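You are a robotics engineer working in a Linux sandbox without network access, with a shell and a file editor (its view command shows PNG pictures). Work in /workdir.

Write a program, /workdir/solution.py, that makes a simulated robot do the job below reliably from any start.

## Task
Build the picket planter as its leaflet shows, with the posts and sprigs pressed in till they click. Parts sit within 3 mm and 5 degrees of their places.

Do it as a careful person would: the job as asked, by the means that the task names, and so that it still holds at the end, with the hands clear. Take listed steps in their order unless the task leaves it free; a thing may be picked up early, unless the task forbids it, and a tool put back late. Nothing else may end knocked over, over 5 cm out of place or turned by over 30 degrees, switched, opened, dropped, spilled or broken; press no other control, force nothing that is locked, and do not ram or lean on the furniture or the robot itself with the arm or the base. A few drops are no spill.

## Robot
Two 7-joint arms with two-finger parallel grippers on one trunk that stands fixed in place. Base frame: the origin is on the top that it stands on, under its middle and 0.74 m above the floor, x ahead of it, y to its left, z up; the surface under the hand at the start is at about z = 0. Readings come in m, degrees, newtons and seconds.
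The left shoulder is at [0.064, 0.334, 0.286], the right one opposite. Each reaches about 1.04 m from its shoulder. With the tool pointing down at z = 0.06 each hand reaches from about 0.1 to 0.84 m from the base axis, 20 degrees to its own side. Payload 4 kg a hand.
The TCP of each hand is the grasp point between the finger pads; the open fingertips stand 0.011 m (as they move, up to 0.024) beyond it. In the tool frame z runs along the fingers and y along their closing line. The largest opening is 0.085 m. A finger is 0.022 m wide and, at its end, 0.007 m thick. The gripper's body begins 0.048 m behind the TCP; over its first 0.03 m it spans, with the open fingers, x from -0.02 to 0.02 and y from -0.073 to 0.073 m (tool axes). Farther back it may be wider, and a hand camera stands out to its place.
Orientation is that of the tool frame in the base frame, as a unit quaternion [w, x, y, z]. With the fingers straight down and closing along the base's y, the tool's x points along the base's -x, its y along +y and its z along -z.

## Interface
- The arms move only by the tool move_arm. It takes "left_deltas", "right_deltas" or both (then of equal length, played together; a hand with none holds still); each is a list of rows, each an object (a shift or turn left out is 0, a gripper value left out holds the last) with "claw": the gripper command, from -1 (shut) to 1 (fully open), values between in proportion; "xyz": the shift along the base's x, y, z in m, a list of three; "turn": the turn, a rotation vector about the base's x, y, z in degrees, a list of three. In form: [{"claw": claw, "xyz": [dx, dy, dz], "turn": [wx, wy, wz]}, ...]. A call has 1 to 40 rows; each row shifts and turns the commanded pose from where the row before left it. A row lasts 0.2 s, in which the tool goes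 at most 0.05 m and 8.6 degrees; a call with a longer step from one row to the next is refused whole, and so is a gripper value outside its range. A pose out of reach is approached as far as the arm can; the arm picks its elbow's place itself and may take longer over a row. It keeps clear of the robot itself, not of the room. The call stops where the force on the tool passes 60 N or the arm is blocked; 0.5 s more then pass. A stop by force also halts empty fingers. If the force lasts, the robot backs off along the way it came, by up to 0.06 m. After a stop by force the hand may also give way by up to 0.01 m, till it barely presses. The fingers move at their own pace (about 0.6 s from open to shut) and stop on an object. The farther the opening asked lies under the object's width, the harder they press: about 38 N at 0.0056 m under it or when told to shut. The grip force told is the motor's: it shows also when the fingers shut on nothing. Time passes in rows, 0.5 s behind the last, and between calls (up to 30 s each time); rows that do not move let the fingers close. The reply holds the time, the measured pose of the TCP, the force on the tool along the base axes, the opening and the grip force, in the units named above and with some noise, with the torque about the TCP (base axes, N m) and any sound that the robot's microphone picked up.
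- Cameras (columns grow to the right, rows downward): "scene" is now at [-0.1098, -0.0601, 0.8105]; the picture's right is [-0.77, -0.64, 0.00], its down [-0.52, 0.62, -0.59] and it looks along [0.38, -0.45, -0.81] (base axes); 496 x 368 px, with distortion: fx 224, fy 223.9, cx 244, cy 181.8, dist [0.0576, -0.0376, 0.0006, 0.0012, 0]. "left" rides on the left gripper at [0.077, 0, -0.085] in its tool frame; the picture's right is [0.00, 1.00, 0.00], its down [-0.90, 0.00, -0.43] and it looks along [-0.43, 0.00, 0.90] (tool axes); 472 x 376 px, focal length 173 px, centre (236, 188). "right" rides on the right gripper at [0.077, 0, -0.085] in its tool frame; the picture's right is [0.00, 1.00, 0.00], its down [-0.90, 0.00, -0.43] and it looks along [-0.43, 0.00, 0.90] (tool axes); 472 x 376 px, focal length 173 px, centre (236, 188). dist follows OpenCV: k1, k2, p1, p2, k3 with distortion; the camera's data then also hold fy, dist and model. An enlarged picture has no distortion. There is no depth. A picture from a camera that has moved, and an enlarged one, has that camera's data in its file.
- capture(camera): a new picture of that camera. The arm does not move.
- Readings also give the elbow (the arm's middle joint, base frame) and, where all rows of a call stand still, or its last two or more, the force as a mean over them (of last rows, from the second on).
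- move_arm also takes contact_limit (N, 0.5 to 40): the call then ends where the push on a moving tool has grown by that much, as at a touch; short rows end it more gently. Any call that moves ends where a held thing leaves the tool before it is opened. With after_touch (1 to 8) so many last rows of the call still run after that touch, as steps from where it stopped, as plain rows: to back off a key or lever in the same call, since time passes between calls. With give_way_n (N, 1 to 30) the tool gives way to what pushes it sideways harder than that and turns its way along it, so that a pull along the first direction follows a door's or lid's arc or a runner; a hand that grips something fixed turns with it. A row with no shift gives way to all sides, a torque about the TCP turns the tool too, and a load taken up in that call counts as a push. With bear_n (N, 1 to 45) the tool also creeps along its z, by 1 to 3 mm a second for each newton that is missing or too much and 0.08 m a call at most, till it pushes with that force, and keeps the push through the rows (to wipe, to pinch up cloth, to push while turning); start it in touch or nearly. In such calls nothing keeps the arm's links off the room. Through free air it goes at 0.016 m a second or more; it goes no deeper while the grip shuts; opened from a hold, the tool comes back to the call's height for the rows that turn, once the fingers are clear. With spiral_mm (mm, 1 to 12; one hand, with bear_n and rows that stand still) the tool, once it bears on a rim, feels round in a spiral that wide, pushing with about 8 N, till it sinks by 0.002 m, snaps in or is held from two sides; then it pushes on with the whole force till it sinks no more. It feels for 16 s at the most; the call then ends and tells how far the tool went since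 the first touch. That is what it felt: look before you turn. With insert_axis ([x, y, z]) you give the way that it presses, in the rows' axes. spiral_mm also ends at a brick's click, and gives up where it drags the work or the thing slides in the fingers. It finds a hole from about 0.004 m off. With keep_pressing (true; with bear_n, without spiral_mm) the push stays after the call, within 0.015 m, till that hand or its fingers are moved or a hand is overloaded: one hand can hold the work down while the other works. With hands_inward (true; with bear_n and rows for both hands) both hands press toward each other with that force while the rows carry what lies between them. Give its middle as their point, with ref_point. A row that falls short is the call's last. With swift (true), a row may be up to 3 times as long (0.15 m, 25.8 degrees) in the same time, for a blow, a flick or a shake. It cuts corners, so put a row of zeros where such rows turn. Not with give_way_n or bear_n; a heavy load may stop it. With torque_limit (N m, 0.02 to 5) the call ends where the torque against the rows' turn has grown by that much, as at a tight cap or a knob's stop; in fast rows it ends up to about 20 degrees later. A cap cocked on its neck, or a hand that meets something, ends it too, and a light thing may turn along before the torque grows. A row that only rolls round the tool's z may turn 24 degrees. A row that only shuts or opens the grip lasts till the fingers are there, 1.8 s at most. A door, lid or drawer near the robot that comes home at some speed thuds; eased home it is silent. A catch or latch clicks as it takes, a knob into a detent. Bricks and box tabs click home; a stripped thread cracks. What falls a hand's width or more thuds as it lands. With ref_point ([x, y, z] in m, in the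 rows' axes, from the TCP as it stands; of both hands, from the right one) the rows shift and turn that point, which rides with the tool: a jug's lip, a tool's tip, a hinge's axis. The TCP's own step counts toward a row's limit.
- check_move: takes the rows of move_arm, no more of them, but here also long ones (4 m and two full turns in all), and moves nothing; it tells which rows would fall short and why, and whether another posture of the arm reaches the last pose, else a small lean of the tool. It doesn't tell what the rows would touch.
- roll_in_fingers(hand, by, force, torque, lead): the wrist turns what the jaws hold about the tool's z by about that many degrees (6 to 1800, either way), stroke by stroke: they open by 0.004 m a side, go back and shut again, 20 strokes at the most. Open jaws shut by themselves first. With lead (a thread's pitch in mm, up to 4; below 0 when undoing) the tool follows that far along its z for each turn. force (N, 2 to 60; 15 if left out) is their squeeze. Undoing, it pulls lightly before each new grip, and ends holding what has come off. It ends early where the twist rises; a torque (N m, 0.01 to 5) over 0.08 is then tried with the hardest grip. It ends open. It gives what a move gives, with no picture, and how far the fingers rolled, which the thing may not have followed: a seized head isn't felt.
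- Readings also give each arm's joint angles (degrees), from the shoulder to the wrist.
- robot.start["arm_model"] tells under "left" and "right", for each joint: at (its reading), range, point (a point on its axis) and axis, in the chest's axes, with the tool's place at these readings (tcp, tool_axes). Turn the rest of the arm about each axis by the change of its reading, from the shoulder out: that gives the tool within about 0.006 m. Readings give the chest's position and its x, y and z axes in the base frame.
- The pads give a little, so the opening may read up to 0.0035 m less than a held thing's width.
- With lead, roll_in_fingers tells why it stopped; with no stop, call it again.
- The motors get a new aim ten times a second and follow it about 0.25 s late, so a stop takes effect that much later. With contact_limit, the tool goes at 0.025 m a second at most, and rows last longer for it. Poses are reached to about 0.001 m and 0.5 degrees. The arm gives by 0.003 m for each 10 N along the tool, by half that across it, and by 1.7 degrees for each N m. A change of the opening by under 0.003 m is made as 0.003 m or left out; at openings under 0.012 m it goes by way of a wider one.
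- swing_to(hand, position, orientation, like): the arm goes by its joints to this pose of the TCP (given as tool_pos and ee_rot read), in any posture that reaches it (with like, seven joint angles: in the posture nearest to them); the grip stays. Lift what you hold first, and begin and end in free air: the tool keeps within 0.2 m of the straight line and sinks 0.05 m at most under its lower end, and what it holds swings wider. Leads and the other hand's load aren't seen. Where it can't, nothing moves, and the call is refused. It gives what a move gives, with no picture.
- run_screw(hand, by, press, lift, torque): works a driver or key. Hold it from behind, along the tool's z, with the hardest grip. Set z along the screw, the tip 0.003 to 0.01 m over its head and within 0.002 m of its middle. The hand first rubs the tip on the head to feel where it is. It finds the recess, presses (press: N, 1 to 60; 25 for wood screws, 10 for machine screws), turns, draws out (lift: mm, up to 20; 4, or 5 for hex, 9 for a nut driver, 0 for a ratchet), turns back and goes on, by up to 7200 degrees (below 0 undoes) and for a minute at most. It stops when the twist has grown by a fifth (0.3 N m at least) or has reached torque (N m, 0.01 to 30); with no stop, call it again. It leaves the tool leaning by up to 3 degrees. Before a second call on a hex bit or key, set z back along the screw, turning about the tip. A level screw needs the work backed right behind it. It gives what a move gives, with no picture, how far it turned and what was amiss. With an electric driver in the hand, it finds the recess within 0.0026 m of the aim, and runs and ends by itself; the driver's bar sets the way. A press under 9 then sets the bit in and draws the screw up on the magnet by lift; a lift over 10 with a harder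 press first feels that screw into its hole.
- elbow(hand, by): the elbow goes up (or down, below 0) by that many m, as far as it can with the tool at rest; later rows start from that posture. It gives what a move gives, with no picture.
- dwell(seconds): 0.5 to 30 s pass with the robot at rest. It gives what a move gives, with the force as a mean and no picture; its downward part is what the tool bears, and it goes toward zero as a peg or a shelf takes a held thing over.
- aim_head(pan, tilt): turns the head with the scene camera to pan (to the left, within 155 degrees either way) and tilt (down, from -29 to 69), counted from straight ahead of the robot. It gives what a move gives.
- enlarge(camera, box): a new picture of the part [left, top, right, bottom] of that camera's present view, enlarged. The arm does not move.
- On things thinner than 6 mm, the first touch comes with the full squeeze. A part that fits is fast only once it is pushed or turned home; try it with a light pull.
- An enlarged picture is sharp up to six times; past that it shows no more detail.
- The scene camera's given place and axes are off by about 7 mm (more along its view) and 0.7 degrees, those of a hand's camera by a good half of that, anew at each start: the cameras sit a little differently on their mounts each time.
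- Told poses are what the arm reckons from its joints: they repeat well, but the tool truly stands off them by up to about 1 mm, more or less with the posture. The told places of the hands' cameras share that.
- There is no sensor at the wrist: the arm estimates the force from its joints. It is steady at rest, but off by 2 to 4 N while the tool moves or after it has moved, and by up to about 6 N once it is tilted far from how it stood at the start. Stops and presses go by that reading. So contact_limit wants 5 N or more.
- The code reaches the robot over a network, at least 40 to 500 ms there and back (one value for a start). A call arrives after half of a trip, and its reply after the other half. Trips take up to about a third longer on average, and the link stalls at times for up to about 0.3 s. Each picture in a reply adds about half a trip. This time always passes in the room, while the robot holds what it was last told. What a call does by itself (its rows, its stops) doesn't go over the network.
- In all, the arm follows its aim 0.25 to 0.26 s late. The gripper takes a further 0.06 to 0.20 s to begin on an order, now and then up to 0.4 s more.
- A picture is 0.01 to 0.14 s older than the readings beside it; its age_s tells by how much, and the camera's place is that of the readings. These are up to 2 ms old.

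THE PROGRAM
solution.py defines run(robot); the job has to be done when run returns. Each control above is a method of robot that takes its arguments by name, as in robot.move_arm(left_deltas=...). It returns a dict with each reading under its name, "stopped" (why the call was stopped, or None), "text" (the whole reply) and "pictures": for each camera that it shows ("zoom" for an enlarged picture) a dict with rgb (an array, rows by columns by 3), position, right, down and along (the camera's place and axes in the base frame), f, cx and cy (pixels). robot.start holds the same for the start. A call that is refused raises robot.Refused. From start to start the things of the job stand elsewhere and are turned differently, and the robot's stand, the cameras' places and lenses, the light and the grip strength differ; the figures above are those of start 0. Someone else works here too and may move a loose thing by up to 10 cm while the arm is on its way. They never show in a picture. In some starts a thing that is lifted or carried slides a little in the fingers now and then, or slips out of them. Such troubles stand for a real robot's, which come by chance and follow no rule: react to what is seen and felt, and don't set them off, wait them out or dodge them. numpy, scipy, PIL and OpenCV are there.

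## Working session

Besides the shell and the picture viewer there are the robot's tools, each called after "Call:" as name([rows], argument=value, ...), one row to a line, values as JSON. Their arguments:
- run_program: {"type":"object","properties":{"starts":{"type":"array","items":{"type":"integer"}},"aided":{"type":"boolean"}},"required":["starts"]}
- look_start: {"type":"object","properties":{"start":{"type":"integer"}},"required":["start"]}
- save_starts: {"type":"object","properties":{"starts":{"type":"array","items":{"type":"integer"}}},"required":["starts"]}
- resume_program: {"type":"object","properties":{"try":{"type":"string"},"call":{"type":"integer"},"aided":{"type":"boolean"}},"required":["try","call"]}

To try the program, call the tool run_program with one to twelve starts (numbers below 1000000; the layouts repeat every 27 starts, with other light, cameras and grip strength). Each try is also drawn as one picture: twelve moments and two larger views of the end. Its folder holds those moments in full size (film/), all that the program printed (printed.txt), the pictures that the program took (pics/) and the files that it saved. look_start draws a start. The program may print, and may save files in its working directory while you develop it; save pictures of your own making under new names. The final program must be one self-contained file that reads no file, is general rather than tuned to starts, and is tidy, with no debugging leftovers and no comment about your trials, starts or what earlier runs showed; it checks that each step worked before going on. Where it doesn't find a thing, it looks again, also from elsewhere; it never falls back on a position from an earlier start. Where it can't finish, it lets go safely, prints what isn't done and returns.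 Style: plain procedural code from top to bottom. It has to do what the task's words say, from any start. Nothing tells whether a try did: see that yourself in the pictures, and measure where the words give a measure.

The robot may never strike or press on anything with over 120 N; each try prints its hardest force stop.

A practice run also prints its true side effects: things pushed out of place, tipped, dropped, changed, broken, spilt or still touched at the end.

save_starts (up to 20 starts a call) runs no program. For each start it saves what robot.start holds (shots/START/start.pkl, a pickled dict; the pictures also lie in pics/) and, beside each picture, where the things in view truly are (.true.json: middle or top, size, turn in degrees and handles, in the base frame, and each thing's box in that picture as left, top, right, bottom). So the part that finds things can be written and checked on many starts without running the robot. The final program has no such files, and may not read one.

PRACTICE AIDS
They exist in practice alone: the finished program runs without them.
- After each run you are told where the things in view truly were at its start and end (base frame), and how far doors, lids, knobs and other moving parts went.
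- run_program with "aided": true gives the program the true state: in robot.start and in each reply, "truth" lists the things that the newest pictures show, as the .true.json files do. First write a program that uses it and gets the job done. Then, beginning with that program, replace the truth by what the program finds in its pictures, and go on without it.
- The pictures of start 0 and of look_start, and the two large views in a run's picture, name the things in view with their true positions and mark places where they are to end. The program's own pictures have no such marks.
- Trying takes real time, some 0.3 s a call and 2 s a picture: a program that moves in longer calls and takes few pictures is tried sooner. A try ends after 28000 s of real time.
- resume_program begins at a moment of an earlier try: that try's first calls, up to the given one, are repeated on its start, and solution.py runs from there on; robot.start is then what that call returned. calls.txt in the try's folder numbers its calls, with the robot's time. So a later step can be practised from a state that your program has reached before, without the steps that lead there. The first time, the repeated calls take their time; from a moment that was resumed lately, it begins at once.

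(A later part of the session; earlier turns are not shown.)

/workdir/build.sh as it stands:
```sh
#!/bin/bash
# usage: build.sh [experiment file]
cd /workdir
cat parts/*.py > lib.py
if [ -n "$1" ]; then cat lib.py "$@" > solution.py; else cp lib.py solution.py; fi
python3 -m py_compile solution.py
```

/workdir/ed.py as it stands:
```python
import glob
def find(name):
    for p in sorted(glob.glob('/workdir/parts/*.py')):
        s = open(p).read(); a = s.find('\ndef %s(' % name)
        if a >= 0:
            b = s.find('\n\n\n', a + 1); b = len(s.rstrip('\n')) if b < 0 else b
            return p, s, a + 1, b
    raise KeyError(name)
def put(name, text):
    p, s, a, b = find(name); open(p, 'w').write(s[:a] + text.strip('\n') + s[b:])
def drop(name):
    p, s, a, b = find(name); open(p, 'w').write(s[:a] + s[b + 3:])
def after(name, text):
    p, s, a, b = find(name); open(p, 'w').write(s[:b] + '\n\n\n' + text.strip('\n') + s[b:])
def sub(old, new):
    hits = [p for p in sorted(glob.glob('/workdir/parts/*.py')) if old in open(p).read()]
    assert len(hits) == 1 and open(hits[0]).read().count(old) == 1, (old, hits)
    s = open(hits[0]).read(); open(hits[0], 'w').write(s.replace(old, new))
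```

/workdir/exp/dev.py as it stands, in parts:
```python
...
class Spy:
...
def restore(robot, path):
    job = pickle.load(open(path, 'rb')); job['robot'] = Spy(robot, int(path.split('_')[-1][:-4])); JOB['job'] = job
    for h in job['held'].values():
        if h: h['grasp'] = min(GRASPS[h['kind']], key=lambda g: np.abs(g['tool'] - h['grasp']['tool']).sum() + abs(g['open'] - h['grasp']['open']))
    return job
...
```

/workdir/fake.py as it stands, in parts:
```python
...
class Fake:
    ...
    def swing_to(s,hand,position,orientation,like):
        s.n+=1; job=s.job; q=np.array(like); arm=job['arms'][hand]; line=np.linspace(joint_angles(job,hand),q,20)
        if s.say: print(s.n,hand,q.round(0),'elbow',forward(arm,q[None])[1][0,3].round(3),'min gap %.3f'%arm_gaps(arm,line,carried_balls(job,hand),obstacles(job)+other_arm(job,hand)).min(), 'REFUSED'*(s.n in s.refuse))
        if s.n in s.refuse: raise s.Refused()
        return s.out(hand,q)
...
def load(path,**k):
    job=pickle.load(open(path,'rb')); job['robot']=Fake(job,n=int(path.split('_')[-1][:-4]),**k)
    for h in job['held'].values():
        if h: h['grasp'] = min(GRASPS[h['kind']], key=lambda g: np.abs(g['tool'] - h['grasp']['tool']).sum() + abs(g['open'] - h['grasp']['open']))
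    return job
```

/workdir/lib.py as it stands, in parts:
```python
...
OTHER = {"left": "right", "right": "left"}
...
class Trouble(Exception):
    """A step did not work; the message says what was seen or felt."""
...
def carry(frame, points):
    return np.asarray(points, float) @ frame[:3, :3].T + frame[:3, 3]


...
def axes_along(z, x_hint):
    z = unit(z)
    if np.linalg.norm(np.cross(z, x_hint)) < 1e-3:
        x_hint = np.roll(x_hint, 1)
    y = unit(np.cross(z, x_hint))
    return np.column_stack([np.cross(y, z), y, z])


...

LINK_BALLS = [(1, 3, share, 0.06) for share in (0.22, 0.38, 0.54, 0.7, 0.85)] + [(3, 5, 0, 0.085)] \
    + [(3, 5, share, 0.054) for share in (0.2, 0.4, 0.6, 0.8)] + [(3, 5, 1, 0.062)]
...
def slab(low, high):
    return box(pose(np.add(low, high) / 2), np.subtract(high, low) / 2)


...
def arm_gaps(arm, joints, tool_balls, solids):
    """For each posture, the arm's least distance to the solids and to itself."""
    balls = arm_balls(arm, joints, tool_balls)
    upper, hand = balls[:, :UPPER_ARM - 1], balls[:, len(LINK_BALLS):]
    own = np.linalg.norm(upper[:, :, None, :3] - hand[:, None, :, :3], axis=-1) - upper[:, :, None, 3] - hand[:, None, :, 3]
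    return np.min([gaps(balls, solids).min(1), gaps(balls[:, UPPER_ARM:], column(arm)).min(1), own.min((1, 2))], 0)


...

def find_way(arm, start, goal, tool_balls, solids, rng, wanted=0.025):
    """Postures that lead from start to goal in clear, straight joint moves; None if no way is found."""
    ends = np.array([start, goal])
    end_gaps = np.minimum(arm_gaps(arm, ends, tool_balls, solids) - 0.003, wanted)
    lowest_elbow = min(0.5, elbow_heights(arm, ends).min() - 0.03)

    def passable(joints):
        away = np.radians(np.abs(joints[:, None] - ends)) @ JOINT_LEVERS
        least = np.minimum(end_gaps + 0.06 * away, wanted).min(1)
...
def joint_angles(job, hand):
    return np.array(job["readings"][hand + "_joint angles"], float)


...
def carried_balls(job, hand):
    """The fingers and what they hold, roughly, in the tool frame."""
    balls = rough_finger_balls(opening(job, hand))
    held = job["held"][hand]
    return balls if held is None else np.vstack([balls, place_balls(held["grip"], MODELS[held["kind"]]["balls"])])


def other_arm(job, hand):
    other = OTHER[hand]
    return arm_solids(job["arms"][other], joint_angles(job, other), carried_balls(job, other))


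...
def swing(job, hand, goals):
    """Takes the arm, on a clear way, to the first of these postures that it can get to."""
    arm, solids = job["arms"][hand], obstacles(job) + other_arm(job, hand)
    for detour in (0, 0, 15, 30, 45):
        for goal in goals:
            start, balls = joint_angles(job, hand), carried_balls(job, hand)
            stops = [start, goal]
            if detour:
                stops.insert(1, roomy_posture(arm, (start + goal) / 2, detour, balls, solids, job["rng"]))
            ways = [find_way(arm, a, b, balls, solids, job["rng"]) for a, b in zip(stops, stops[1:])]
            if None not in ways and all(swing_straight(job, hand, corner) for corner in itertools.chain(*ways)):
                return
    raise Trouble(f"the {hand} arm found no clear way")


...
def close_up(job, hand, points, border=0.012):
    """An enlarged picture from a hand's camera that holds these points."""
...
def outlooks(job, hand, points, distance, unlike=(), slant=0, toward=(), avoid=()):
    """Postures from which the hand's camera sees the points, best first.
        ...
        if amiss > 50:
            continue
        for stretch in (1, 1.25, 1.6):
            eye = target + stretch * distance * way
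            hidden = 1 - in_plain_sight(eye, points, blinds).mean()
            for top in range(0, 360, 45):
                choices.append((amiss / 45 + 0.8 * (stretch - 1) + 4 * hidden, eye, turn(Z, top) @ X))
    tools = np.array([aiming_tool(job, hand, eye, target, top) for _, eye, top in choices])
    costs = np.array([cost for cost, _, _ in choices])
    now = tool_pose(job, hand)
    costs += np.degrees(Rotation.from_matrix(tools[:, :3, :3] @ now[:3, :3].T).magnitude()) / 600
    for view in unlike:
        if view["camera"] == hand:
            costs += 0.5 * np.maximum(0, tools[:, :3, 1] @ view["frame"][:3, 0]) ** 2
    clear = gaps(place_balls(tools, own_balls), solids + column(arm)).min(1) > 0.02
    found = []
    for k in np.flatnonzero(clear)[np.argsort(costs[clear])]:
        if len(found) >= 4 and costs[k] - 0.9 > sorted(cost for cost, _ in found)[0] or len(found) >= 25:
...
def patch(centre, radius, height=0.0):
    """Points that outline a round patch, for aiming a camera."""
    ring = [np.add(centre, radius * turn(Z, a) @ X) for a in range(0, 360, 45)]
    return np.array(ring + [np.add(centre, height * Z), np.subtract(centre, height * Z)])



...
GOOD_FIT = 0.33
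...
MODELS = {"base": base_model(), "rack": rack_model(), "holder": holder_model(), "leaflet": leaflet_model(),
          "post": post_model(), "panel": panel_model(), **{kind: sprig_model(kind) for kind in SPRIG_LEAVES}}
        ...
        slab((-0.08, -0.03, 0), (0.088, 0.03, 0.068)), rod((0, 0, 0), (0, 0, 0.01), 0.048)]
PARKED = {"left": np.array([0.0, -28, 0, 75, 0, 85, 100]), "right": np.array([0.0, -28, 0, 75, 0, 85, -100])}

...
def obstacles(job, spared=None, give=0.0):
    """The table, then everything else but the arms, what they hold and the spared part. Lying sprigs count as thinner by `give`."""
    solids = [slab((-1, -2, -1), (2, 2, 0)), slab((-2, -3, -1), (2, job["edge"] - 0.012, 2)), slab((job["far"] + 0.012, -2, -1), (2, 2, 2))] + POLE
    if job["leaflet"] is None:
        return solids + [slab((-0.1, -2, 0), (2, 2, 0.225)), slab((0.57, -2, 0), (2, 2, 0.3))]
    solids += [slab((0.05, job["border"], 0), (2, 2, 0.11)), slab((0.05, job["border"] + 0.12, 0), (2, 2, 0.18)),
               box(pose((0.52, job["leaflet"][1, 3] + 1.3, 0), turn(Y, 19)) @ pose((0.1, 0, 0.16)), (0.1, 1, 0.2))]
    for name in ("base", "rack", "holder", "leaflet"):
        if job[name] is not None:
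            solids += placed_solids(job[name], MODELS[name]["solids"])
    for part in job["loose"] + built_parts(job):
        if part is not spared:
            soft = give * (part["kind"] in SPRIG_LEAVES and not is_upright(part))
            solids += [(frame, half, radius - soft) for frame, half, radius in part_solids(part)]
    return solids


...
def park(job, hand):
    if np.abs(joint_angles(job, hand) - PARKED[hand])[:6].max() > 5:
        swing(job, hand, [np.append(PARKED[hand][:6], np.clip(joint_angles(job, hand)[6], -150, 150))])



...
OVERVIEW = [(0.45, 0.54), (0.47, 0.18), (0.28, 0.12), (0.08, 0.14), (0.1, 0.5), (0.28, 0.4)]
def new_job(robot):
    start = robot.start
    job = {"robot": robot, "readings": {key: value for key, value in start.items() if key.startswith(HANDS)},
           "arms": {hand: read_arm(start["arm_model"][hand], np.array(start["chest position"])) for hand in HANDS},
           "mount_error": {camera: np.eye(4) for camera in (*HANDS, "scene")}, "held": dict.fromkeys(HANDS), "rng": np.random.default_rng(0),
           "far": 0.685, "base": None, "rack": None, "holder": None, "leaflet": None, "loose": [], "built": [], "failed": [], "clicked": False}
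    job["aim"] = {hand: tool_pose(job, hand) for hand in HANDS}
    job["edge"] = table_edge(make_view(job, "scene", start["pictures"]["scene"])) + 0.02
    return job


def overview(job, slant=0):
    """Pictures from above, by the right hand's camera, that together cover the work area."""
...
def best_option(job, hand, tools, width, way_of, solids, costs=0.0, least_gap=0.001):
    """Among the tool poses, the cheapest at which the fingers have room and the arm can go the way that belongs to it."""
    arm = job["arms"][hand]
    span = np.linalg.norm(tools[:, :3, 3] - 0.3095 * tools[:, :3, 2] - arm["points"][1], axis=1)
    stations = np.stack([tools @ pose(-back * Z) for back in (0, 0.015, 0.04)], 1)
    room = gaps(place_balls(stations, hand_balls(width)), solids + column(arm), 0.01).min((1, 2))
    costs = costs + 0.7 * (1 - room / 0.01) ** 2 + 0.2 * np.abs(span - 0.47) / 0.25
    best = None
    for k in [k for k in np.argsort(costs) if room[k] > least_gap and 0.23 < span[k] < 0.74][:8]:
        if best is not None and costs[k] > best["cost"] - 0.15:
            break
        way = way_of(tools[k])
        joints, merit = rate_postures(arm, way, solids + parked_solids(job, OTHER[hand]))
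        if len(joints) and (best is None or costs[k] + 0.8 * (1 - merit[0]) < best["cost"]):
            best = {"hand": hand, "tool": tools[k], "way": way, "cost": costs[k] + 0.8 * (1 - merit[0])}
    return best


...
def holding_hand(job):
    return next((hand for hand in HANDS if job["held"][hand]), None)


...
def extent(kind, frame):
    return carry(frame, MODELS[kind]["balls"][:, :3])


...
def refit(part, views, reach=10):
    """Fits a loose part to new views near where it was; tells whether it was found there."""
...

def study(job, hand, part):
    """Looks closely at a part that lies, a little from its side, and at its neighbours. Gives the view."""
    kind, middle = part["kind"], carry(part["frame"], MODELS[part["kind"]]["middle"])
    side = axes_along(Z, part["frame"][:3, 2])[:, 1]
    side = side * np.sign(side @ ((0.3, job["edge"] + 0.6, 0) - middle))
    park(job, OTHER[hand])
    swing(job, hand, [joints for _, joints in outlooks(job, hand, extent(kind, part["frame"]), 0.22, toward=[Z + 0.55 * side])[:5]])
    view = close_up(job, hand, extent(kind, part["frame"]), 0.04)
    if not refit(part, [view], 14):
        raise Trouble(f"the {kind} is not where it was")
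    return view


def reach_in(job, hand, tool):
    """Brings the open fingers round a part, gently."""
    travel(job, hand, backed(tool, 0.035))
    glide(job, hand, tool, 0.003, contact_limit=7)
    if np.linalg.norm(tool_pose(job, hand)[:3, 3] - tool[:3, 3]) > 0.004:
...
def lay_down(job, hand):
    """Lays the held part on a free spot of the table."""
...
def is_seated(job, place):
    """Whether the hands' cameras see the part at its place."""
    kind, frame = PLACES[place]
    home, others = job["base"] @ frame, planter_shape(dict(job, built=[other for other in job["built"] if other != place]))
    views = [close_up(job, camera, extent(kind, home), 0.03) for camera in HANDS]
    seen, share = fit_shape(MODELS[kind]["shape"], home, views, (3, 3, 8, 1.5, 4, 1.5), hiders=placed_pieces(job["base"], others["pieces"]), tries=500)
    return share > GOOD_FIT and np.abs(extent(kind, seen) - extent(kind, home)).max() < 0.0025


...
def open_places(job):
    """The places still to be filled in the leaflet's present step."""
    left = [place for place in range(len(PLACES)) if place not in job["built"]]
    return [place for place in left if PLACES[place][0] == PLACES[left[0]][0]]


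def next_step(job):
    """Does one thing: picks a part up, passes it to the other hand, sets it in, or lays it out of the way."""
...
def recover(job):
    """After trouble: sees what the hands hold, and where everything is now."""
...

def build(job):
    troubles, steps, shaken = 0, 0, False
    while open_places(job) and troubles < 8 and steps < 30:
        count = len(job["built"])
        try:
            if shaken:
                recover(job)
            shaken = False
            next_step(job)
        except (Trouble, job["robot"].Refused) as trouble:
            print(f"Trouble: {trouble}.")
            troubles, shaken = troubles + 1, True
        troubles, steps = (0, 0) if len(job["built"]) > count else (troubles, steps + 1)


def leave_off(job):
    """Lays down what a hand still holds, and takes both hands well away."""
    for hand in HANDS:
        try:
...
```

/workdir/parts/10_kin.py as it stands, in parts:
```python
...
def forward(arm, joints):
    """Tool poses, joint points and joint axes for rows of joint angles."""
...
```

```bash
cd /workdir && cat > p2.py <<'E'
from ed import *
put('study', '''
def study(job, hand, part):
    """Looks closely at a part that lies, a little from its side; by this hand's camera if it can. Gives the view."""
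    kind, middle = part["kind"], carry(part["frame"], MODELS[part["kind"]]["middle"])
    points, side = extent(kind, part["frame"]), axes_along(Z, part["frame"][:3, 2])[:, 1]
    side = side * np.sign(side @ ((0.3, job["edge"] + 0.6, 0) - middle))
    for camera in (hand, OTHER[hand]):
        park(job, OTHER[camera])
        choices = outlooks(job, camera, points, 0.22, toward=[Z + 0.55 * side])
        if choices:
            break
    swing(job, camera, [joints for _, joints in choices[:5]])
    view = close_up(job, camera, points, 0.04)
    if not refit(part, [view], 14):
        raise Trouble(f"the {kind} is not where it was")
    return view
''')
after('other_arm', '''
def variety(job, count):
    """Chance costs that grow with each trouble, so that a step that failed is tried in another way."""
    return job["rng"].uniform(0, min(0.35 * job["troubles"], 1.2), count)
''')
sub('''    costs = np.array([cost for cost, _, _ in choices])
''', '''    costs = np.array([cost for cost, _, _ in choices]) + 2 * variety(job, len(choices))
''')
sub('''    costs = costs + 0.7 * (1 - room / 0.01) ** 2 + 0.2 * np.abs(span - 0.47) / 0.25
''', '''    costs = costs + 0.7 * (1 - room / 0.01) ** 2 + 0.2 * np.abs(span - 0.47) / 0.25 + variety(job, 1)
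''')
sub('''"failed": [], "clicked": False}''', '''"failed": [], "troubles": 0, "clicked": False}''')
put('build', '''
def build(job):
    """Goes on step by step till the planter is built, or till too much has failed since the last part went in."""
    steps, shaken = 0, False
    while open_places(job) and job["troubles"] < 10 and steps < 40:
        count = len(job["built"])
        try:
            if shaken:
                recover(job)
            if shaken and job["troubles"] % 3 == 0 and holding_hand(job):
                lay_down(job, holding_hand(job))
            shaken = False
            next_step(job)
        except (Trouble, job["robot"].Refused) as trouble:
            print(f"Trouble: {trouble}.")
            job["troubles"], shaken = job["troubles"] + 1, True
        job["troubles"], steps = (0, 0) if len(job["built"]) > count else (job["troubles"], steps + 1)
''')
sub('''    return share > GOOD_FIT and np.abs(extent(kind, seen) - extent(kind, home)).max() < 0.0025''',
'''    amiss = np.abs(extent(kind, seen) - extent(kind, home))
    return share > GOOD_FIT and amiss[:, 2].mean() < 0.002 and amiss.max() < 0.006''')
s=open('exp/dev.py').read()
s=s.replace("job = pickle.load(open(path, 'rb')); job['robot'] = Spy(","job = pickle.load(open(path, 'rb')); job.setdefault('troubles', 0); job['robot'] = Spy(")
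open('exp/dev.py','w').write(s)
s=open('fake.py').read()
s=s.replace("job=pickle.load(open(path,'rb')); ","job=pickle.load(open(path,'rb')); job.setdefault('troubles',0); ")
open('fake.py','w').write(s)
E
python3 p2.py && ./build.sh exp/dev.py && cat > t_o.py <<'E'
from fake import *
import time
np.set_printoptions(precision=2,suppress=True,linewidth=200)
job=load('runs/024_start0/job_349.pkl')
t=time.time()
try: next_step(job)
except SystemExit: print('look',time.time()-t)
job=load('runs/024_start13/job_32.pkl')
try: overview(job)
except SystemExit: print('look',time.time()-t)
E
python3 t_o.py
```

```text
350 right [   0.  -28.    0.   75.    0.   85. -133.] elbow [-0.14 -0.34  0.66] min gap 0.037 
351 left [ 10. -14.  -9.  88.  -3.  58.  94.] elbow [-0.04  0.35  0.69] min gap 0.050 
352 left [  0. -28.   0.  75.   0.  85.  94.] elbow [-0.14  0.34  0.66] min gap 0.050 
353 right [   4.   23.   52.  115.  -12.   57. -144.] elbow [ 0.23 -0.33  0.67] min gap 0.050 
354 right [   5.   44.   74.  131.  -18.   45. -149.] elbow [ 0.35 -0.31  0.59] min gap 0.050 
look 6.693869352340698
33 left [  0. -28.   0.  75.   0.  85. -57.] elbow [-0.14  0.34  0.66] min gap 0.050 
Traceback (most recent call last):
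  File "/workdir/t_o.py", line 9, in <module>
    try: overview(job)
         ~~~~~~~~^^^^^
  File "/workdir/lib.py", line 1500, in overview
    swing(job, "right", [joints for _, joints in outlooks(job, "right", patch(centre, 0.17), 0.42, slant=slant)[:5]])
    ~~~~~^^^^^^^^^^^^^^^^^^^^^^^^^^^^^^^^^^^^^^^^^^^^^^^^^^^^^^^^^^^^^^^^^^^^^^^^^^^^^^^^^^^^^^^^^^^^^^^^^^^^^^^^^^^^
  File "/workdir/lib.py", line 476, in swing
    raise Trouble(f"the {hand} arm found no clear way")
lib.Trouble: the right arm found no clear way
```

```bash
cd /workdir && cat > t_o.py <<'E'
from fake import *
import time
np.set_printoptions(precision=3,suppress=True,linewidth=200)
job=load('runs/024_start13/job_32.pkl')
park(job,'left'); print(job['edge'],job['far'],joint_angles(job,'right'))
arm=job['arms']['right']; solids=obstacles(job)+other_arm(job,'right')
print(arm_gaps(arm,joint_angles(job,'right')[None],carried_balls(job,'right'),solids), forward(arm,PARKED['right'][None])[1][0,3])
for x,y in OVERVIEW:
    centre = (x, job["edge"] + y - 0.02, 0.02)
    o=outlooks(job, "right", patch(centre, 0.17), 0.42)
    print(len(o),[(round(c,2),q.round(0)) for c,q in o[:2]])
E
python3 t_o.py
```

```text
33 left [  0. -28.   0.  75.   0.  85. -57.] elbow [-0.138  0.335  0.657] min gap 0.050 
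-0.43299999999999994 0.734 [  1.9 -27.9   0.1  74.9   1.4  85.1 125.7]
[0.018] [-0.137 -0.335  0.657]
4 [(np.float64(-0.75), array([38., 25.,  0., 68., -8., 81., 53.])), (np.float64(-0.73), array([ 22.,  28., -27.,  67.,   6.,  80.,  44.]))]
6 [(np.float64(-0.74), array([ 13.,  26.,  28.,  69., -17.,  96., 147.])), (np.float64(-0.69), array([ 25.,  30.,  51.,  70., -27.,  99., 156.]))]
8 [(np.float64(-0.63), array([ -2., -30.,   0., 120.,  -0.,  80.,   2.])), (np.float64(-0.61), array([-23., -30.,  -8., 120.,  -7.,  81.,  17.]))]
8 [(np.float64(0.99), array([ 33.,   2.,   0., 109.,   0.,  95., 101.])), (np.float64(1.01), array([-25., -19., -63., 111.,  -6.,  96., 103.]))]
4 [(np.float64(-0.78), array([68.,  1.,  0., 99., -9., 76., 70.])), (np.float64(-0.74), array([-43., -19., -85.,  98., -29.,  85.,  96.]))]
4 [(np.float64(-0.82), array([ 33.,   7.,   0.,  93., -10.,  82., 104.])), (np.float64(-0.75), array([ 84.,  10.,  62.,  95., -18.,  85., 114.]))]
```

```bash
cd /workdir && cat > p3.py <<'E'
from ed import *
sub('''LINK_BALLS = [(1, 3, share, 0.06) for share in (0.22, 0.38, 0.54, 0.7, 0.85)] + [(3, 5, 0, 0.085)]''','''ELBOW_RADIUS = 0.085
LINK_BALLS = [(1, 3, share, 0.06) for share in (0.22, 0.38, 0.54, 0.7, 0.85)] + [(3, 5, 0, ELBOW_RADIUS)]''')
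sub('def find_way(arm, start, goal, tool_balls, solids, rng, wanted=0.025):','def find_way(arm, start, goal, tool_balls, solids, rng, wanted):')
sub('''    for detour in (0, 0, 15, 30, 45):
        for goal in goals:''','''    wall_room = arm["points"][3, 1] - ELBOW_RADIUS - (job["edge"] - WALL_GAP)
    for detour, margin in ((0, 0.025), (0, 0.015), (15, 0.02), (30, 0.015), (45, 0.01)):
        for goal in goals:''')
sub('''find_way(arm, a, b, balls, solids, job["rng"]) for a, b''','''find_way(arm, a, b, balls, solids, job["rng"], min(margin, wall_room - 0.005)) for a, b''')
sub('''slab((-2, -3, -1), (2, job["edge"] - 0.012, 2)), slab((job["far"] + 0.012, -2, -1), (2, 2, 2))]''','''slab((-2, -3, -1), (2, job["edge"] - WALL_GAP, 2)), slab((job["far"] + WALL_GAP, -2, -1), (2, 2, 2))]''')
sub('''PARKED = {''','''WALL_GAP = 0.012
PARKED = {''')
E
python3 p3.py && ./build.sh exp/dev.py && cat > t_o.py <<'E'
from fake import *
import time,lib
np.set_printoptions(precision=3,suppress=True,linewidth=200)
lib.close_up=lambda *a,**k: print('look')
job=load('runs/024_start13/job_32.pkl'); t=time.time()
overview(job); park(job,'right'); print(time.time()-t)
job=load('runs/024_start13/job_32.pkl'); job['leaflet']=None; job['edge']+=0.02; job['far']=0.685
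overview(job); park(job,'right'); print(time.time()-t)
E
python3 t_o.py; grep -h "^STOCK" runs/*/printed.txt | grep -o "edge [-0-9.]*" | sort | uniq -c | tail -50 | tr '\n' ' '
```

```text
33 left [  0. -28.   0.  75.   0.  85. -57.] elbow [-0.138  0.335  0.657] min gap 0.050 
34 right [ -8.  -3. -10.  57.  11.  76. 117.] elbow [ 0.037 -0.332  0.706] min gap 0.018 
35 right [38. 25.  0. 68. -8. 81. 53.] elbow [ 0.206 -0.225  0.666] min gap 0.022 
look
36 right [ 70.   6.  82. 100. -14.  75.  60.] elbow [ 0.086 -0.289  0.704] min gap 0.028 
look
37 right [  4.  12. -13. 102.   4.  91.  11.] elbow [ 0.146 -0.329  0.698] min gap 0.028 
38 right [ -2. -30.   0. 120.  -0.  80.   2.] elbow [-0.149 -0.329  0.651] min gap 0.023 
look
39 right [-37. -18. -23. 116.  -4.  97.  16.] elbow [-0.049 -0.256  0.685] min gap 0.027 
look
40 right [ -9. -27. -71. 101. -23.  79. -14.] elbow [-0.138 -0.307  0.656] min gap 0.027 
look
41 right [-22. -19. -52. 108. -18.  75.  18.] elbow [-0.075 -0.284  0.682] min gap 0.027 
look
42 right [  0. -28.   0.  75.   0.  85.  18.] elbow [-0.137 -0.335  0.657] min gap 0.025 
0.8765015602111816
33 left [  0. -28.   0.  75.   0.  85. -57.] elbow [-0.138  0.335  0.657] min gap 0.025 
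34 right [ -9.  -1. -10.  55.  11.  76. 116.] elbow [ 0.051 -0.334  0.706] min gap -0.002 
35 right [39. 27.  0. 65. -8. 81. 51.] elbow [ 0.212 -0.212  0.66 ] min gap 0.001 
look
36 right [ 75.   5.  83. 100. -14.  74.  57.] elbow [ 0.083 -0.289  0.704] min gap 0.028 
look
37 right [ -2.  11. -18. 102.  -0.  91.  13.] elbow [ 0.139 -0.339  0.699] min gap 0.001 
38 right [-13. -30.  -8. 120.  -5.  80.   6.] elbow [-0.149 -0.289  0.649] min gap 0.001 
look
39 right [-29. -20. -52. 112.  -8.  97. -20.] elbow [-0.071 -0.265  0.68 ] min gap 0.027 
look
40 right [-12. -19. -85.  98. -15.  75. -26.] elbow [-0.081 -0.311  0.682] min gap 0.029 
look
41 right [-26. -18. -59. 106. -18.  74.  15.] elbow [-0.067 -0.278  0.684] min gap 0.029 
look
42 right [  0. -28.   0.  75.   0.  85.  15.] elbow [-0.137 -0.335  0.657] min gap 0.005 
1.6976282596588135
     26 edge -0.433       9 edge -0.735       8 edge -0.834       8 edge -0.883 
```

Call:
run_program(starts=[0,3,7,13], aided=true)

```text
start 0: the program ran to its end; ended at 1764 s after 781 calls; force stops 0; side effects: none; picture: runs/026_start0/film.png
truly, at the start (base frame, m): planter base middle [0.22, -0.368, 0.026], turned -88.0 degrees; fence panel middle [0.177, -0.16, 0.053], turned -92.0 degrees; fence panel middle [0.227, -0.162, 0.053], turned -92.0 degrees; fence panel middle [0.277, -0.163, 0.053], turned -92.0 degrees; fence panel middle [0.327, -0.165, 0.053], turned -92.0 degrees; corner post middle [0.124, -0.095, 0.058], turned -92.0 degrees; corner post middle [0.122, -0.137, 0.058], turned -92.0 degrees; corner post middle [0.121, -0.179, 0.058], turned -92.0 degrees; corner post middle [0.12, -0.221, 0.058], turned -92.0 degrees; tall mandarin sprig middle [0.426, -0.255, 0.017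], turned 169.0 degrees; blossom sprig middle [0.24, -0.643, 0.018], turned 85.0 degrees; blossom sprig middle [0.035, -0.521, 0.018], turned -148.0 degrees; short mandarin sprig middle [0.373, -0.368, 0.025], turned -14.0 degrees; short mandarin sprig middle [0.374, -0.663, 0.025], turned 57.0 degrees; short mandarin sprig middle [0.458, -0.57, 0.025], turned -17.0 degrees; short mandarin sprig middle [0.465, -0.361, 0.025], turned -48.0 degrees
truly, at the end (base frame, m): planter base middle [0.22, -0.368, 0.026], turned -88.0 degrees; fence panel middle [0.293, -0.367, 0.068], turned -88.0 degrees; fence panel middle [0.219, -0.297, 0.068], turned 1.0 degrees; fence panel middle [0.222, -0.44, 0.068], turned -179.0 degrees; fence panel middle [0.148, -0.37, 0.068], turned -88.0 degrees; corner post middle [0.294, -0.438, 0.057], turned -178.0 degrees; corner post middle [0.146, -0.298, 0.057], turned 92.0 degrees; corner post middle [0.29, -0.294, 0.057], turned -89.0 degrees; corner post middle [0.15, -0.442, 0.057], turned 91.0 degrees; tall mandarin sprig middle [0.22, -0.368, 0.129], turned 139.0 degrees; blossom sprig middle [0.221, -0.422, 0.113], turned -100.0 degrees; blossom sprig middle [0.218, -0.314, 0.113], turned 65.0 degrees; short mandarin sprig middle [0.172, -0.343, 0.11], turned -156.0 degrees; short mandarin sprig middle [0.267, -0.394, 0.11], turned -114.0 degrees; short mandarin sprig middle [0.266, -0.34, 0.11], turned -155.0 degrees; short mandarin sprig middle [0.174, -0.397, 0.11], turned -123.0 degrees
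opped in row 18 (right hand): touch; the commanded pose now lies on the row's line, as far along as the tool got snap
PICK #717 t=1597 real=2412 short Rl-90/26 cost 1.8 give 0.000 [ 476.  -493.4   25.4] [-76.8  88.9  27. ]
  refit #720 short [ 476.8 -492.4   25.5] [-45.9  89.4  58.4] True 0.69 err [-0.8  0.5  1. ] tilt 91/90
  refit #723 short [ 475.6 -492.9   27.6] [ 52.   88.7 155.5] True 0.74 err [-1.  -0.2  1. ] tilt 91/91
  one view 0.73
PASS #728 t=1634 real=2455 Lt-24/45
  grip #736 [-0.9 -0.3  0.2] [ 0.  -0.2 -0.2] share 0.61 op 0.0044 err [-0.1 -1.7  1.6] tilt 43/43
SET #741 t=1662 real=2502 14 Lt-24/45
   #743 swing_to REFUSED it found no way there; nothing moved [  88.   26.    4.  110.  -79.  -43. -110.] [  70.   42.   17.   51.  -37.   53. -118.]
  grip #753 [0.1 0.1 0.8] [ 0.  -0.  -0.2] share 0.51 op 0.0220 err [ 0.5 -0.9  1.6] tilt 0/0
  aim [ 220.1 -368.6    0. ] [91.5  0.   0. ] 0.57 to go [ -15.1  -10.3 -101.1] [-0.1  0.2  0. ]
  grip #757 [-1.8  1.   0.2] [0.  0.8 0.4] share 0.54 op 0.0292 err [-0.6 -1.1  1.2] tilt 0/1
  aim [ 219.8 -368.7    0. ] [91.5  0.   0. ] 0.54 to go [ -0.6   0.1 -29.6] [ 0.4 -0.7  0. ]
   creep [-0.1  0.5  0.1] [0.22 0.15 0.18]
   creep [0.3 0.  0.1] [0.02 0.   0.07]
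   #760 move_arm t=1728 stopped=stopped in row 18 (left hand): touch; the commanded pose now lies on the row's line, as far along as the tool got 
   #766 move_arm t=1734 stopped=- snap
The planter is built.
TIMES robot {'swing_to': 1176, 'enlarge': 78, 'move_arm': 1029, 'dwell': 2} own {'make_view': 6, 'find_way': 9, 'rate_postures': 83, 'outlooks': 9, 'close_up': 84, 'climb': 7, 'find_edges': 4, 'fit_shape': 236, 'fit_part': 35, 'first_survey': 97, 'place_options': 24, 'choose_pick': 78, 'refit': 6, 'fit_share': 1, 'pick_up': 625, 'next_step': 2420, 'aim_part': 218, 'creep': 167, 'set_in': 1502, 'is_seated': 6, 'take_stock': 32, 'recover': 125, 'plan_pass': 1, 'pass_over': 185, 'lay_down': 20}
TRUE base err [-0.2 -0.7 -0. ] tilt 0/0 ['err [-0.3 -0.8 -0. ] tilt 0/0', 'err [-0.1 -0.8 -0. ] tilt 0/0', 'err [-0.  -0.6 -0. ] tilt 0/0', 'err [-0.3 -0.6 -0. ] tilt 0/0', 'err [-0.2 -0.6 -0.5] tilt 0/0', 'err [-0.3 -0.7 -0.5] tilt 0/0', 'err [-1.2  0.2 -0.5] tilt 0/0', 'err [-1.1  0.3 -0.5] tilt 0/0', 'err [-0.2 -0.7  0.5] tilt 0/0', 'err [ 0.4 -0.7  0.5] tilt 0/0', 'err [ 0.2 -0.7  0.5] tilt 0/0', 'err [0.4 0.  0.5] tilt 0/0', 'err [-0.2  0.1  0.5] tilt 0/0', 'err [ 0.3 -0.5  0.5] tilt 0/0', 'err [-0.1 -0.5  0.5] tilt 0/0']
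END built 15 calls 781 t 1764

start 3: the program ran to its end; ended at 2761 s after 1604 calls; force stops 0; side effects: none; picture: runs/026_start3/film.png
truly, at the start (base frame, m): planter base middle [0.248, -0.341, 0.026], turned -90.0 degrees; fence panel middle [0.277, -0.132, 0.053], turned -85.0 degrees; fence panel middle [0.327, -0.127, 0.053], turned -85.0 degrees; fence panel middle [0.377, -0.123, 0.053], turned -85.0 degrees; fence panel middle [0.427, -0.119, 0.053], turned -85.0 degrees; corner post middle [0.217, -0.074, 0.058], turned -85.0 degrees; corner post middle [0.221, -0.115, 0.058], turned -85.0 degrees; corner post middle [0.224, -0.157, 0.058], turned -85.0 degrees; corner post middle [0.228, -0.199, 0.058], turned -85.0 degrees; tall mandarin sprig middle [0.452, -0.452, 0.017], turned -169.0 degrees; blossom sprig middle [0.136, -0.577, 0.018], turned 1.0 degrees; blossom sprig middle [0.463, -0.279, 0.018], turned 82.0 degrees; short mandarin sprig middle [0.5, -0.603, 0.023], turned -79.0 degrees; short mandarin sprig middle [0.127, -0.473, 0.025], turned -59.0 degrees; short mandarin sprig middle [0.232, -0.61, 0.019], turned 128.0 degrees; short mandarin sprig middle [0.379, -0.642, 0.019], turned -118.0 degrees
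truly, at the end (base frame, m): planter base middle [0.248, -0.341, 0.026], turned -90.0 degrees; fence panel middle [0.06, -0.154, 0.004], turned 74.0 degrees; fence panel middle [0.481, -0.128, 0.015], turned 85.0 degrees; fence panel middle [0.419, -0.295, 0.013], turned -12.0 degrees; fence panel middle [0.085, -0.15, 0.01], turned 73.0 degrees; corner post middle [0.321, -0.413, 0.057], turned -180.0 degrees; corner post middle [0.177, -0.414, 0.057], turned -180.0 degrees; corner post middle [0.32, -0.269, 0.057], turned -90.0 degrees; corner post middle [0.176, -0.27, 0.057], turned -89.0 degrees; tall mandarin sprig middle [0.452, -0.453, 0.017], turned -169.0 degrees; blossom sprig middle [0.136, -0.577, 0.018], turned 1.0 degrees; blossom sprig middle [0.491, -0.267, 0.017], turned 94.0 degrees; short mandarin sprig middle [0.5, -0.603, 0.023], turned -79.0 degrees; short mandarin sprig middle [0.127, -0.473, 0.025], turned -59.0 degrees; short mandarin sprig middle [0.232, -0.61, 0.019], turned 128.0 degrees; short mandarin sprig middle [0.379, -0.642, 0.019], turned -118.0 degrees
 51. -30.  24.  63.]
   #1573 swing_to REFUSED it found no way there; nothing moved [  2. -33.  36.  57. -16.  33.  77.] [ -8. -32.  42.  51. -30.  24.  63.]
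   #1574 swing_to REFUSED it found no way there; nothing moved [  2. -33.  36.  57. -16.  33.  77.] [ -4. -32.  39.  55. -24.  29.  71.]
   #1575 swing_to REFUSED it found no way there; nothing moved [  2. -33.  36.  57. -16.  33.  77.] [-12. -12.  14.  14. -28.  77.   6.]
   #1576 swing_to REFUSED it found no way there; nothing moved [  2. -33.  36.  57. -16.  33.  77.] [ -5. -22.  25.  36. -22.  55.  42.]
   #1578 swing_to REFUSED it found no way there; nothing moved [ -3. -27.  31.  47. -21.  44.  61.] [ -5. -22.  25.  36. -22.  55.  42.]
   #1579 swing_to REFUSED it found no way there; nothing moved [ -3. -27.  31.  47. -21.  44.  61.] [ -4. -25.  28.  41. -20.  50.  51.]
   #1583 swing_to REFUSED it found no way there; nothing moved [ -3. -25.  27.  41. -20.  50.  51.] [ -4. -24.  27.  39. -21.  52.  48.]
   #1584 swing_to REFUSED it found no way there; nothing moved [ -3. -25.  27.  41. -20.  50.  51.] [-10. -37.  43.  95.  16.  88.  15.]
   #1585 swing_to REFUSED it found no way there; nothing moved [ -3. -25.  27.  41. -20.  50.  51.] [ -7. -31.  35.  68.  -2.  69.  33.]
   #1586 swing_to REFUSED it found no way there; nothing moved [ -3. -25.  27.  41. -20.  50.  51.] [ -5. -28.  31.  53. -12.  58.  43.]
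   #1587 swing_to REFUSED it found no way there; nothing moved [ -3. -25.  27.  41. -20.  50.  51.] [ -4. -26.  29.  47. -16.  54.  47.]
Trouble: the right arm found no clear way.
LAY #1588 t=2714 real=4401 left
   #1593 move_arm t=2735 stopped=stopped in row 12 (left hand): touch; the commanded pose now lies on the row's line, as far along as the tool got 
Not done, still to be set in: panel, panel, panel, panel, tall, blossom, blossom, short, short, short, short
TIMES robot {'swing_to': 3218, 'enlarge': 73, 'move_arm': 336} own {'make_view': 5, 'find_way': 462, 'rate_postures': 31, 'outlooks': 20, 'close_up': 77, 'climb': 40, 'find_edges': 4, 'fit_shape': 215, 'fit_part': 77, 'first_survey': 105, 'place_options': 8, 'choose_pick': 24, 'refit': 1, 'fit_share': 1, 'pick_up': 226, 'next_step': 493, 'aim_part': 25, 'creep': 29, 'set_in': 240, 'take_stock': 244, 'recover': 1116, 'lay_down': 260}
TRUE base err [-0.  -1.1  0. ] tilt 0/0 ['err [-0.5 -0.6 -0. ] tilt 0/0', 'err [-0.6 -0.6 -0. ] tilt 0/0', 'err [-0.6 -0.7 -0. ] tilt 0/0', 'err [-0.5 -0.7 -0. ] tilt 0/0']
END built 4 calls 1604 t 2761

start 7: the program ran to its end; ended at 1943 s after 758 calls; force stops 0; side effects: none; picture: runs/026_start7/film.png
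truly, at the start (base frame, m): planter base middle [0.271, -0.115, 0.026], turned -85.0 degrees; fence panel middle [0.226, 0.08, 0.053], turned -86.0 degrees; fence panel middle [0.275, 0.083, 0.053], turned -86.0 degrees; fence panel middle [0.325, 0.087, 0.053], turned -86.0 degrees; fence panel middle [0.375, 0.09, 0.053], turned -86.0 degrees; corner post middle [0.166, 0.139, 0.058], turned -86.0 degrees; corner post middle [0.169, 0.097, 0.058], turned -86.0 degrees; corner post middle [0.172, 0.055, 0.058], turned -86.0 degrees; corner post middle [0.175, 0.013, 0.058], turned -86.0 degrees; tall mandarin sprig middle [0.496, -0.253, 0.027], turned 133.0 degrees; blossom sprig middle [0.278, -0.397, 0.017], turned 87.0 degrees; blossom sprig middle [0.486, -0.178, 0.017], turned -171.0 degrees; short mandarin sprig middle [0.156, -0.122, 0.025], turned 2.0 degrees; short mandarin sprig middle [0.115, -0.214, 0.025], turned -100.0 degrees; short mandarin sprig middle [0.196, -0.422, 0.025], turned 70.0 degrees; short mandarin sprig middle [0.517, -0.363, 0.025], turned -38.0 degrees
truly, at the end (base frame, m): planter base middle [0.271, -0.115, 0.026], turned -85.0 degrees; fence panel middle [0.278, -0.186, 0.068], turned 5.0 degrees; fence panel middle [0.343, -0.107, 0.068], turned 96.0 degrees; fence panel middle [0.264, -0.043, 0.068], turned 5.0 degrees; fence panel middle [0.199, -0.123, 0.068], turned -85.0 degrees; corner post middle [0.206, -0.193, 0.057], turned 96.0 degrees; corner post middle [0.349, -0.18, 0.057], turned 94.0 degrees; corner post middle [0.336, -0.037, 0.057], turned 95.0 degrees; corner post middle [0.192, -0.05, 0.057], turned -85.0 degrees; tall mandarin sprig middle [0.271, -0.115, 0.129], turned 164.0 degrees; blossom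 sprig middle [0.276, -0.169, 0.113], turned -70.0 degrees; blossom sprig middle [0.266, -0.061, 0.113], turned 45.0 degrees; short mandarin sprig middle [0.315, -0.084, 0.11], turned 5.0 degrees; short mandarin sprig middle [0.222, -0.093, 0.11], turned 165.0 degrees; short mandarin sprig middle [0.32, -0.137, 0.11], turned -120.0 degrees; short mandarin sprig middle [0.227, -0.146, 0.11], turned 163.0 degrees
14] right [0.3217, -0.3289, 0.6644] op 0.0425 gf 0 F [2.5, -0.9, -2.8] M [0.44, 0.19, 0.26]
STOCK #708 t=1760 real=2667 base [ 271.3 -114.4    0. ] [95.4  0.   0. ] rack [277.2  84.6   0. ] [3.6 0.  0. ] holder [ 315.6 -309.3    0. ] [-0.4  0.   0. ] edge -0.485 missing []
      short [150.5 -43.   23. ] [-51.8  89.7  32.9]
PICK #708 t=1760 real=2670 short Ll90/26 cost 2.5 give 0.000 [150.5 -43.   23. ] [-51.8  89.7  32.9]
  refit #714 short [147.3 -43.   24. ] [-48.8  89.7  35.2] True 0.62 err [-0.4 -0.  -0.7] tilt 91/90
  refit #718 short [148.1 -43.3  26.4] [ 85.6  88.9 170.2] True 0.62 err [-0.4 -0.4 -0.1] tilt 91/91
  one view 0.69
PASS #723 t=1824 real=2733 Rt-12/45
  grip #730 [-0.3  0.2  0.5] [0.  0.7 0.2] share 0.47 op 0.0043 err [-1.  -1.  -0.4] tilt 41/41
SET #735 t=1859 real=2792 14 Rt-12/45
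  grip #743 [ 1.6 -2.8  1.1] [ 0.  -0.2 -1. ] share 0.56 op 0.0223 err [-1.   0.7  1.7] tilt 0/1
  aim [ 270.1 -114.2    0. ] [95.2  0.   0. ] 0.54 to go [ -15.3  -10.5 -101.2] [-0.9 -0.4  0. ]
  grip #747 [-1.2 -0.3  0.5] [0.  0.5 0.5] share 0.49 op 0.0305 err [-0.7  1.5  0.9] tilt 1/0
  aim [ 270.1 -113.1    0. ] [95.4  0.   0. ] 0.46 to go [  0.4  -0.5 -29.4] [0.1 0.4 0. ]
   creep [-0.3 -0.2  0.7] [-0.13 -0.42 -0.  ]
   creep [-0.5 -0.3 -0.6] [-0.02  0.1   0.1 ]
   #750 move_arm t=1925 stopped=stopped in row 18 (right hand): touch; the commanded pose now lies on the row's line, as far along as the tool got snap
The planter is built.
TIMES robot {'swing_to': 1321, 'enlarge': 109, 'move_arm': 1034} own {'make_view': 4, 'find_way': 16, 'rate_postures': 80, 'outlooks': 10, 'close_up': 113, 'climb': 6, 'find_edges': 5, 'fit_shape': 307, 'fit_part': 37, 'first_survey': 107, 'place_options': 26, 'choose_pick': 70, 'refit': 5, 'fit_share': 1, 'pick_up': 638, 'next_step': 2432, 'aim_part': 258, 'creep': 192, 'take_stock': 77, 'recover': 211, 'set_in': 1550, 'is_seated': 7, 'plan_pass': 1, 'pass_over': 169}
TRUE base err [-0.9  1.9  0. ] tilt 0/0 ['err [-0.4  2.  -0. ] tilt 0/0', 'err [-1.   2.4 -0. ] tilt 0/0', 'err [-0.4  1.8 -0. ] tilt 0/0', 'err [-0.8  1.4 -0. ] tilt 0/0', 'err [-0.6  3.1 -0.5] tilt 0/0', 'err [-1.1  1.2 -0.5] tilt 0/0', 'err [-1.2  0.7 -0.5] tilt 0/0', 'err [-0.7  1.6 -0.5] tilt 0/0', 'err [-0.9  1.9  0.5] tilt 0/0', 'err [-1.   1.7  0.5] tilt 0/0', 'err [-0.8  2.1  0.5] tilt 0/0', 'err [-1.   2.4  0.5] tilt 0/0', 'err [-0.9  1.6  0.5] tilt 0/0', 'err [-0.8  1.4  0.5] tilt 0/0', 'err [-0.9  2.2  0.5] tilt 0/0']
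END built 15 calls 758 t 1943

start 13: the program ran to its end; ended at 1964 s after 837 calls; force stops 0; side effects: none; picture: runs/026_start13/film.png
truly, at the start (base frame, m): planter base middle [0.172, -0.068, 0.026], turned -89.0 degrees; fence panel middle [0.3, 0.129, 0.053], turned -88.0 degrees; fence panel middle [0.35, 0.13, 0.053], turned -88.0 degrees; fence panel middle [0.4, 0.131, 0.053], turned -88.0 degrees; fence panel middle [0.45, 0.133, 0.053], turned -88.0 degrees; corner post middle [0.244, 0.19, 0.058], turned -88.0 degrees; corner post middle [0.245, 0.148, 0.058], turned -88.0 degrees; corner post middle [0.246, 0.106, 0.058], turned -88.0 degrees; corner post middle [0.247, 0.064, 0.058], turned -88.0 degrees; tall mandarin sprig middle [0.332, -0.07, 0.024], turned 119.0 degrees; blossom sprig middle [0.107, -0.181, 0.017], turned 107.0 degrees; blossom sprig middle [0.23, -0.413, 0.018], turned -91.0 degrees; short mandarin sprig middle [0.364, -0.362, 0.025], turned 109.0 degrees; short mandarin sprig middle [0.372, -0.161, 0.027], turned 118.0 degrees; short mandarin sprig middle [0.502, -0.107, 0.025], turned 117.0 degrees; short mandarin sprig middle [0.47, -0.372, 0.025], turned 119.0 degrees
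truly, at the end (base frame, m): planter base middle [0.173, -0.067, 0.026], turned -88.0 degrees; fence panel middle [0.171, 0.005, 0.068], turned 2.0 degrees; fence panel middle [0.245, -0.065, 0.068], turned 92.0 degrees; fence panel middle [0.175, -0.139, 0.068], turned 2.0 degrees; fence panel middle [0.101, -0.07, 0.068], turned -88.0 degrees; corner post middle [0.103, -0.141, 0.057], turned -178.0 degrees; corner post middle [0.099, 0.003, 0.057], turned 2.0 degrees; corner post middle [0.243, 0.007, 0.057], turned -88.0 degrees; corner post middle [0.247, -0.137, 0.057], turned 91.0 degrees; tall mandarin sprig middle [0.173, -0.067, 0.129], turned -127.0 degrees; blossom sprig middle [0.171, -0.013, 0.113], turned 72.0 degrees; blossom sprig middle [0.175, -0.121, 0.113], turned -37.0 degrees; short mandarin sprig middle [0.127, -0.096, 0.11], turned 62.0 degrees; short mandarin sprig middle [0.219, -0.039, 0.11], turned -110.0 degrees; short mandarin sprig middle [0.125, -0.042, 0.11], turned 117.0 degrees; short mandarin sprig middle [0.221, -0.093, 0.11], turned -59.0 degrees
arm t=1771 stopped=stopped in row 18 (left hand): touch; the commanded pose now lies on the row's line, as far along as the tool got 
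   #765 move_arm t=1775 stopped=- snap
PICK #768 t=1779 real=2658 short Rt96/45 cost 3.3 give 0.000 [ 308.9 -205.9   33.2] [-147.5   84.9  176. ]
  refit #773 short [ 308.  -204.9   36.3] [-147.2   84.2  177.2] True 0.65 err [0.3 2.2 1.3] tilt 93/96
  refit #776 short [ 308.7 -206.8   32.6] [-148.5   85.9  175. ] True 0.69 err [ 0.4  1.4 -0.1] tilt 93/94
  one view 0.81
PASS #781 t=1817 real=2701 Ll-90/26
  grip #787 [ 1.8  1.6 -0.8] [-0.  -0.1  0.7] share 0.64 op 0.0228 err [ 1.4  1.  -0.4] tilt 60/61
PASS #792 t=1839 real=2738 Rt0/45
  grip #800 [ 0.7 -0.9 -0.3] [ 0.  -0.4 -0.9] share 0.65 op 0.0049 err [0.6 0.6 0.9] tilt 49/49
SET #805 t=1869 real=2787 14 Rt0/45
  grip #814 [ 2.6 -0.5  1.7] [ 0.  -1.1 -0.2] share 0.67 op 0.0220 err [-0.5  1.3  1.6] tilt 1/1
  aim [173.  -67.7   0. ] [91.3  0.   0. ] 0.67 to go [ -15.7   -9.7 -102.1] [-0.9  0.4  0. ]
  grip #818 [0.  0.2 0.1] [ 0.  -0.1 -0.1] share 0.53 op 0.0296 err [-0.1  1.2  0.4] tilt 1/0
  aim [173.  -67.6   0. ] [91.3  0.   0. ] 0.39 to go [  0.8   0.4 -29.9] [-0.1  0.4  0. ]
   creep [0.8 0.3 0.2] [ 0.13  0.13 -0.  ]
   creep [-0.8 -0.2  0.2] [ 0.24  0.16 -0.01]
   #821 move_arm t=1924 stopped=stopped in row 18 (right hand): touch; the commanded pose now lies on the row's line, as far along as the tool got snap
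The planter is built.
TIMES robot {'swing_to': 1346, 'enlarge': 104, 'move_arm': 1060} own {'make_view': 4, 'find_way': 21, 'rate_postures': 84, 'outlooks': 10, 'close_up': 108, 'climb': 5, 'find_edges': 5, 'fit_shape': 254, 'fit_part': 35, 'first_survey': 115, 'place_options': 31, 'choose_pick': 71, 'refit': 7, 'fit_share': 1, 'pick_up': 614, 'next_step': 2551, 'lay_down': 25, 'aim_part': 224, 'creep': 171, 'set_in': 1459, 'is_seated': 6, 'plan_pass': 2, 'pass_over': 376, 'take_stock': 47, 'recover': 150}
TRUE base err [-0.  -0.6  0. ] tilt 0/0 ['err [-0.5 -1.  -0. ] tilt 0/0', 'err [ 0.3 -1.  -0. ] tilt 0/0', 'err [ 0.4 -0.2 -0. ] tilt 0/0', 'err [-0.4 -0.2 -0. ] tilt 0/0', 'err [-0.   0.8 -0.5] tilt 0/0', 'err [-0.4 -0.6 -0.5] tilt 0/0', 'err [-0.1 -1.  -0.5] tilt 0/0', 'err [ 0.4 -0.6 -0.5] tilt 0/0', 'err [-0.  -0.6  0.5] tilt 0/0', 'err [ 0.8 -0.6  0.5] tilt 0/0', 'err [-0.8 -0.6  0.5] tilt 0/0', 'err [0.6 0.4 0.5] tilt 0/0', 'err [-0.2  0.4  0.5] tilt 0/0', 'err [-0.7 -0.5  0.5] tilt 0/0', 'err [ 0.1 -0.6  0.5] tilt 0/0']
END built 15 calls 837 t 1964
```

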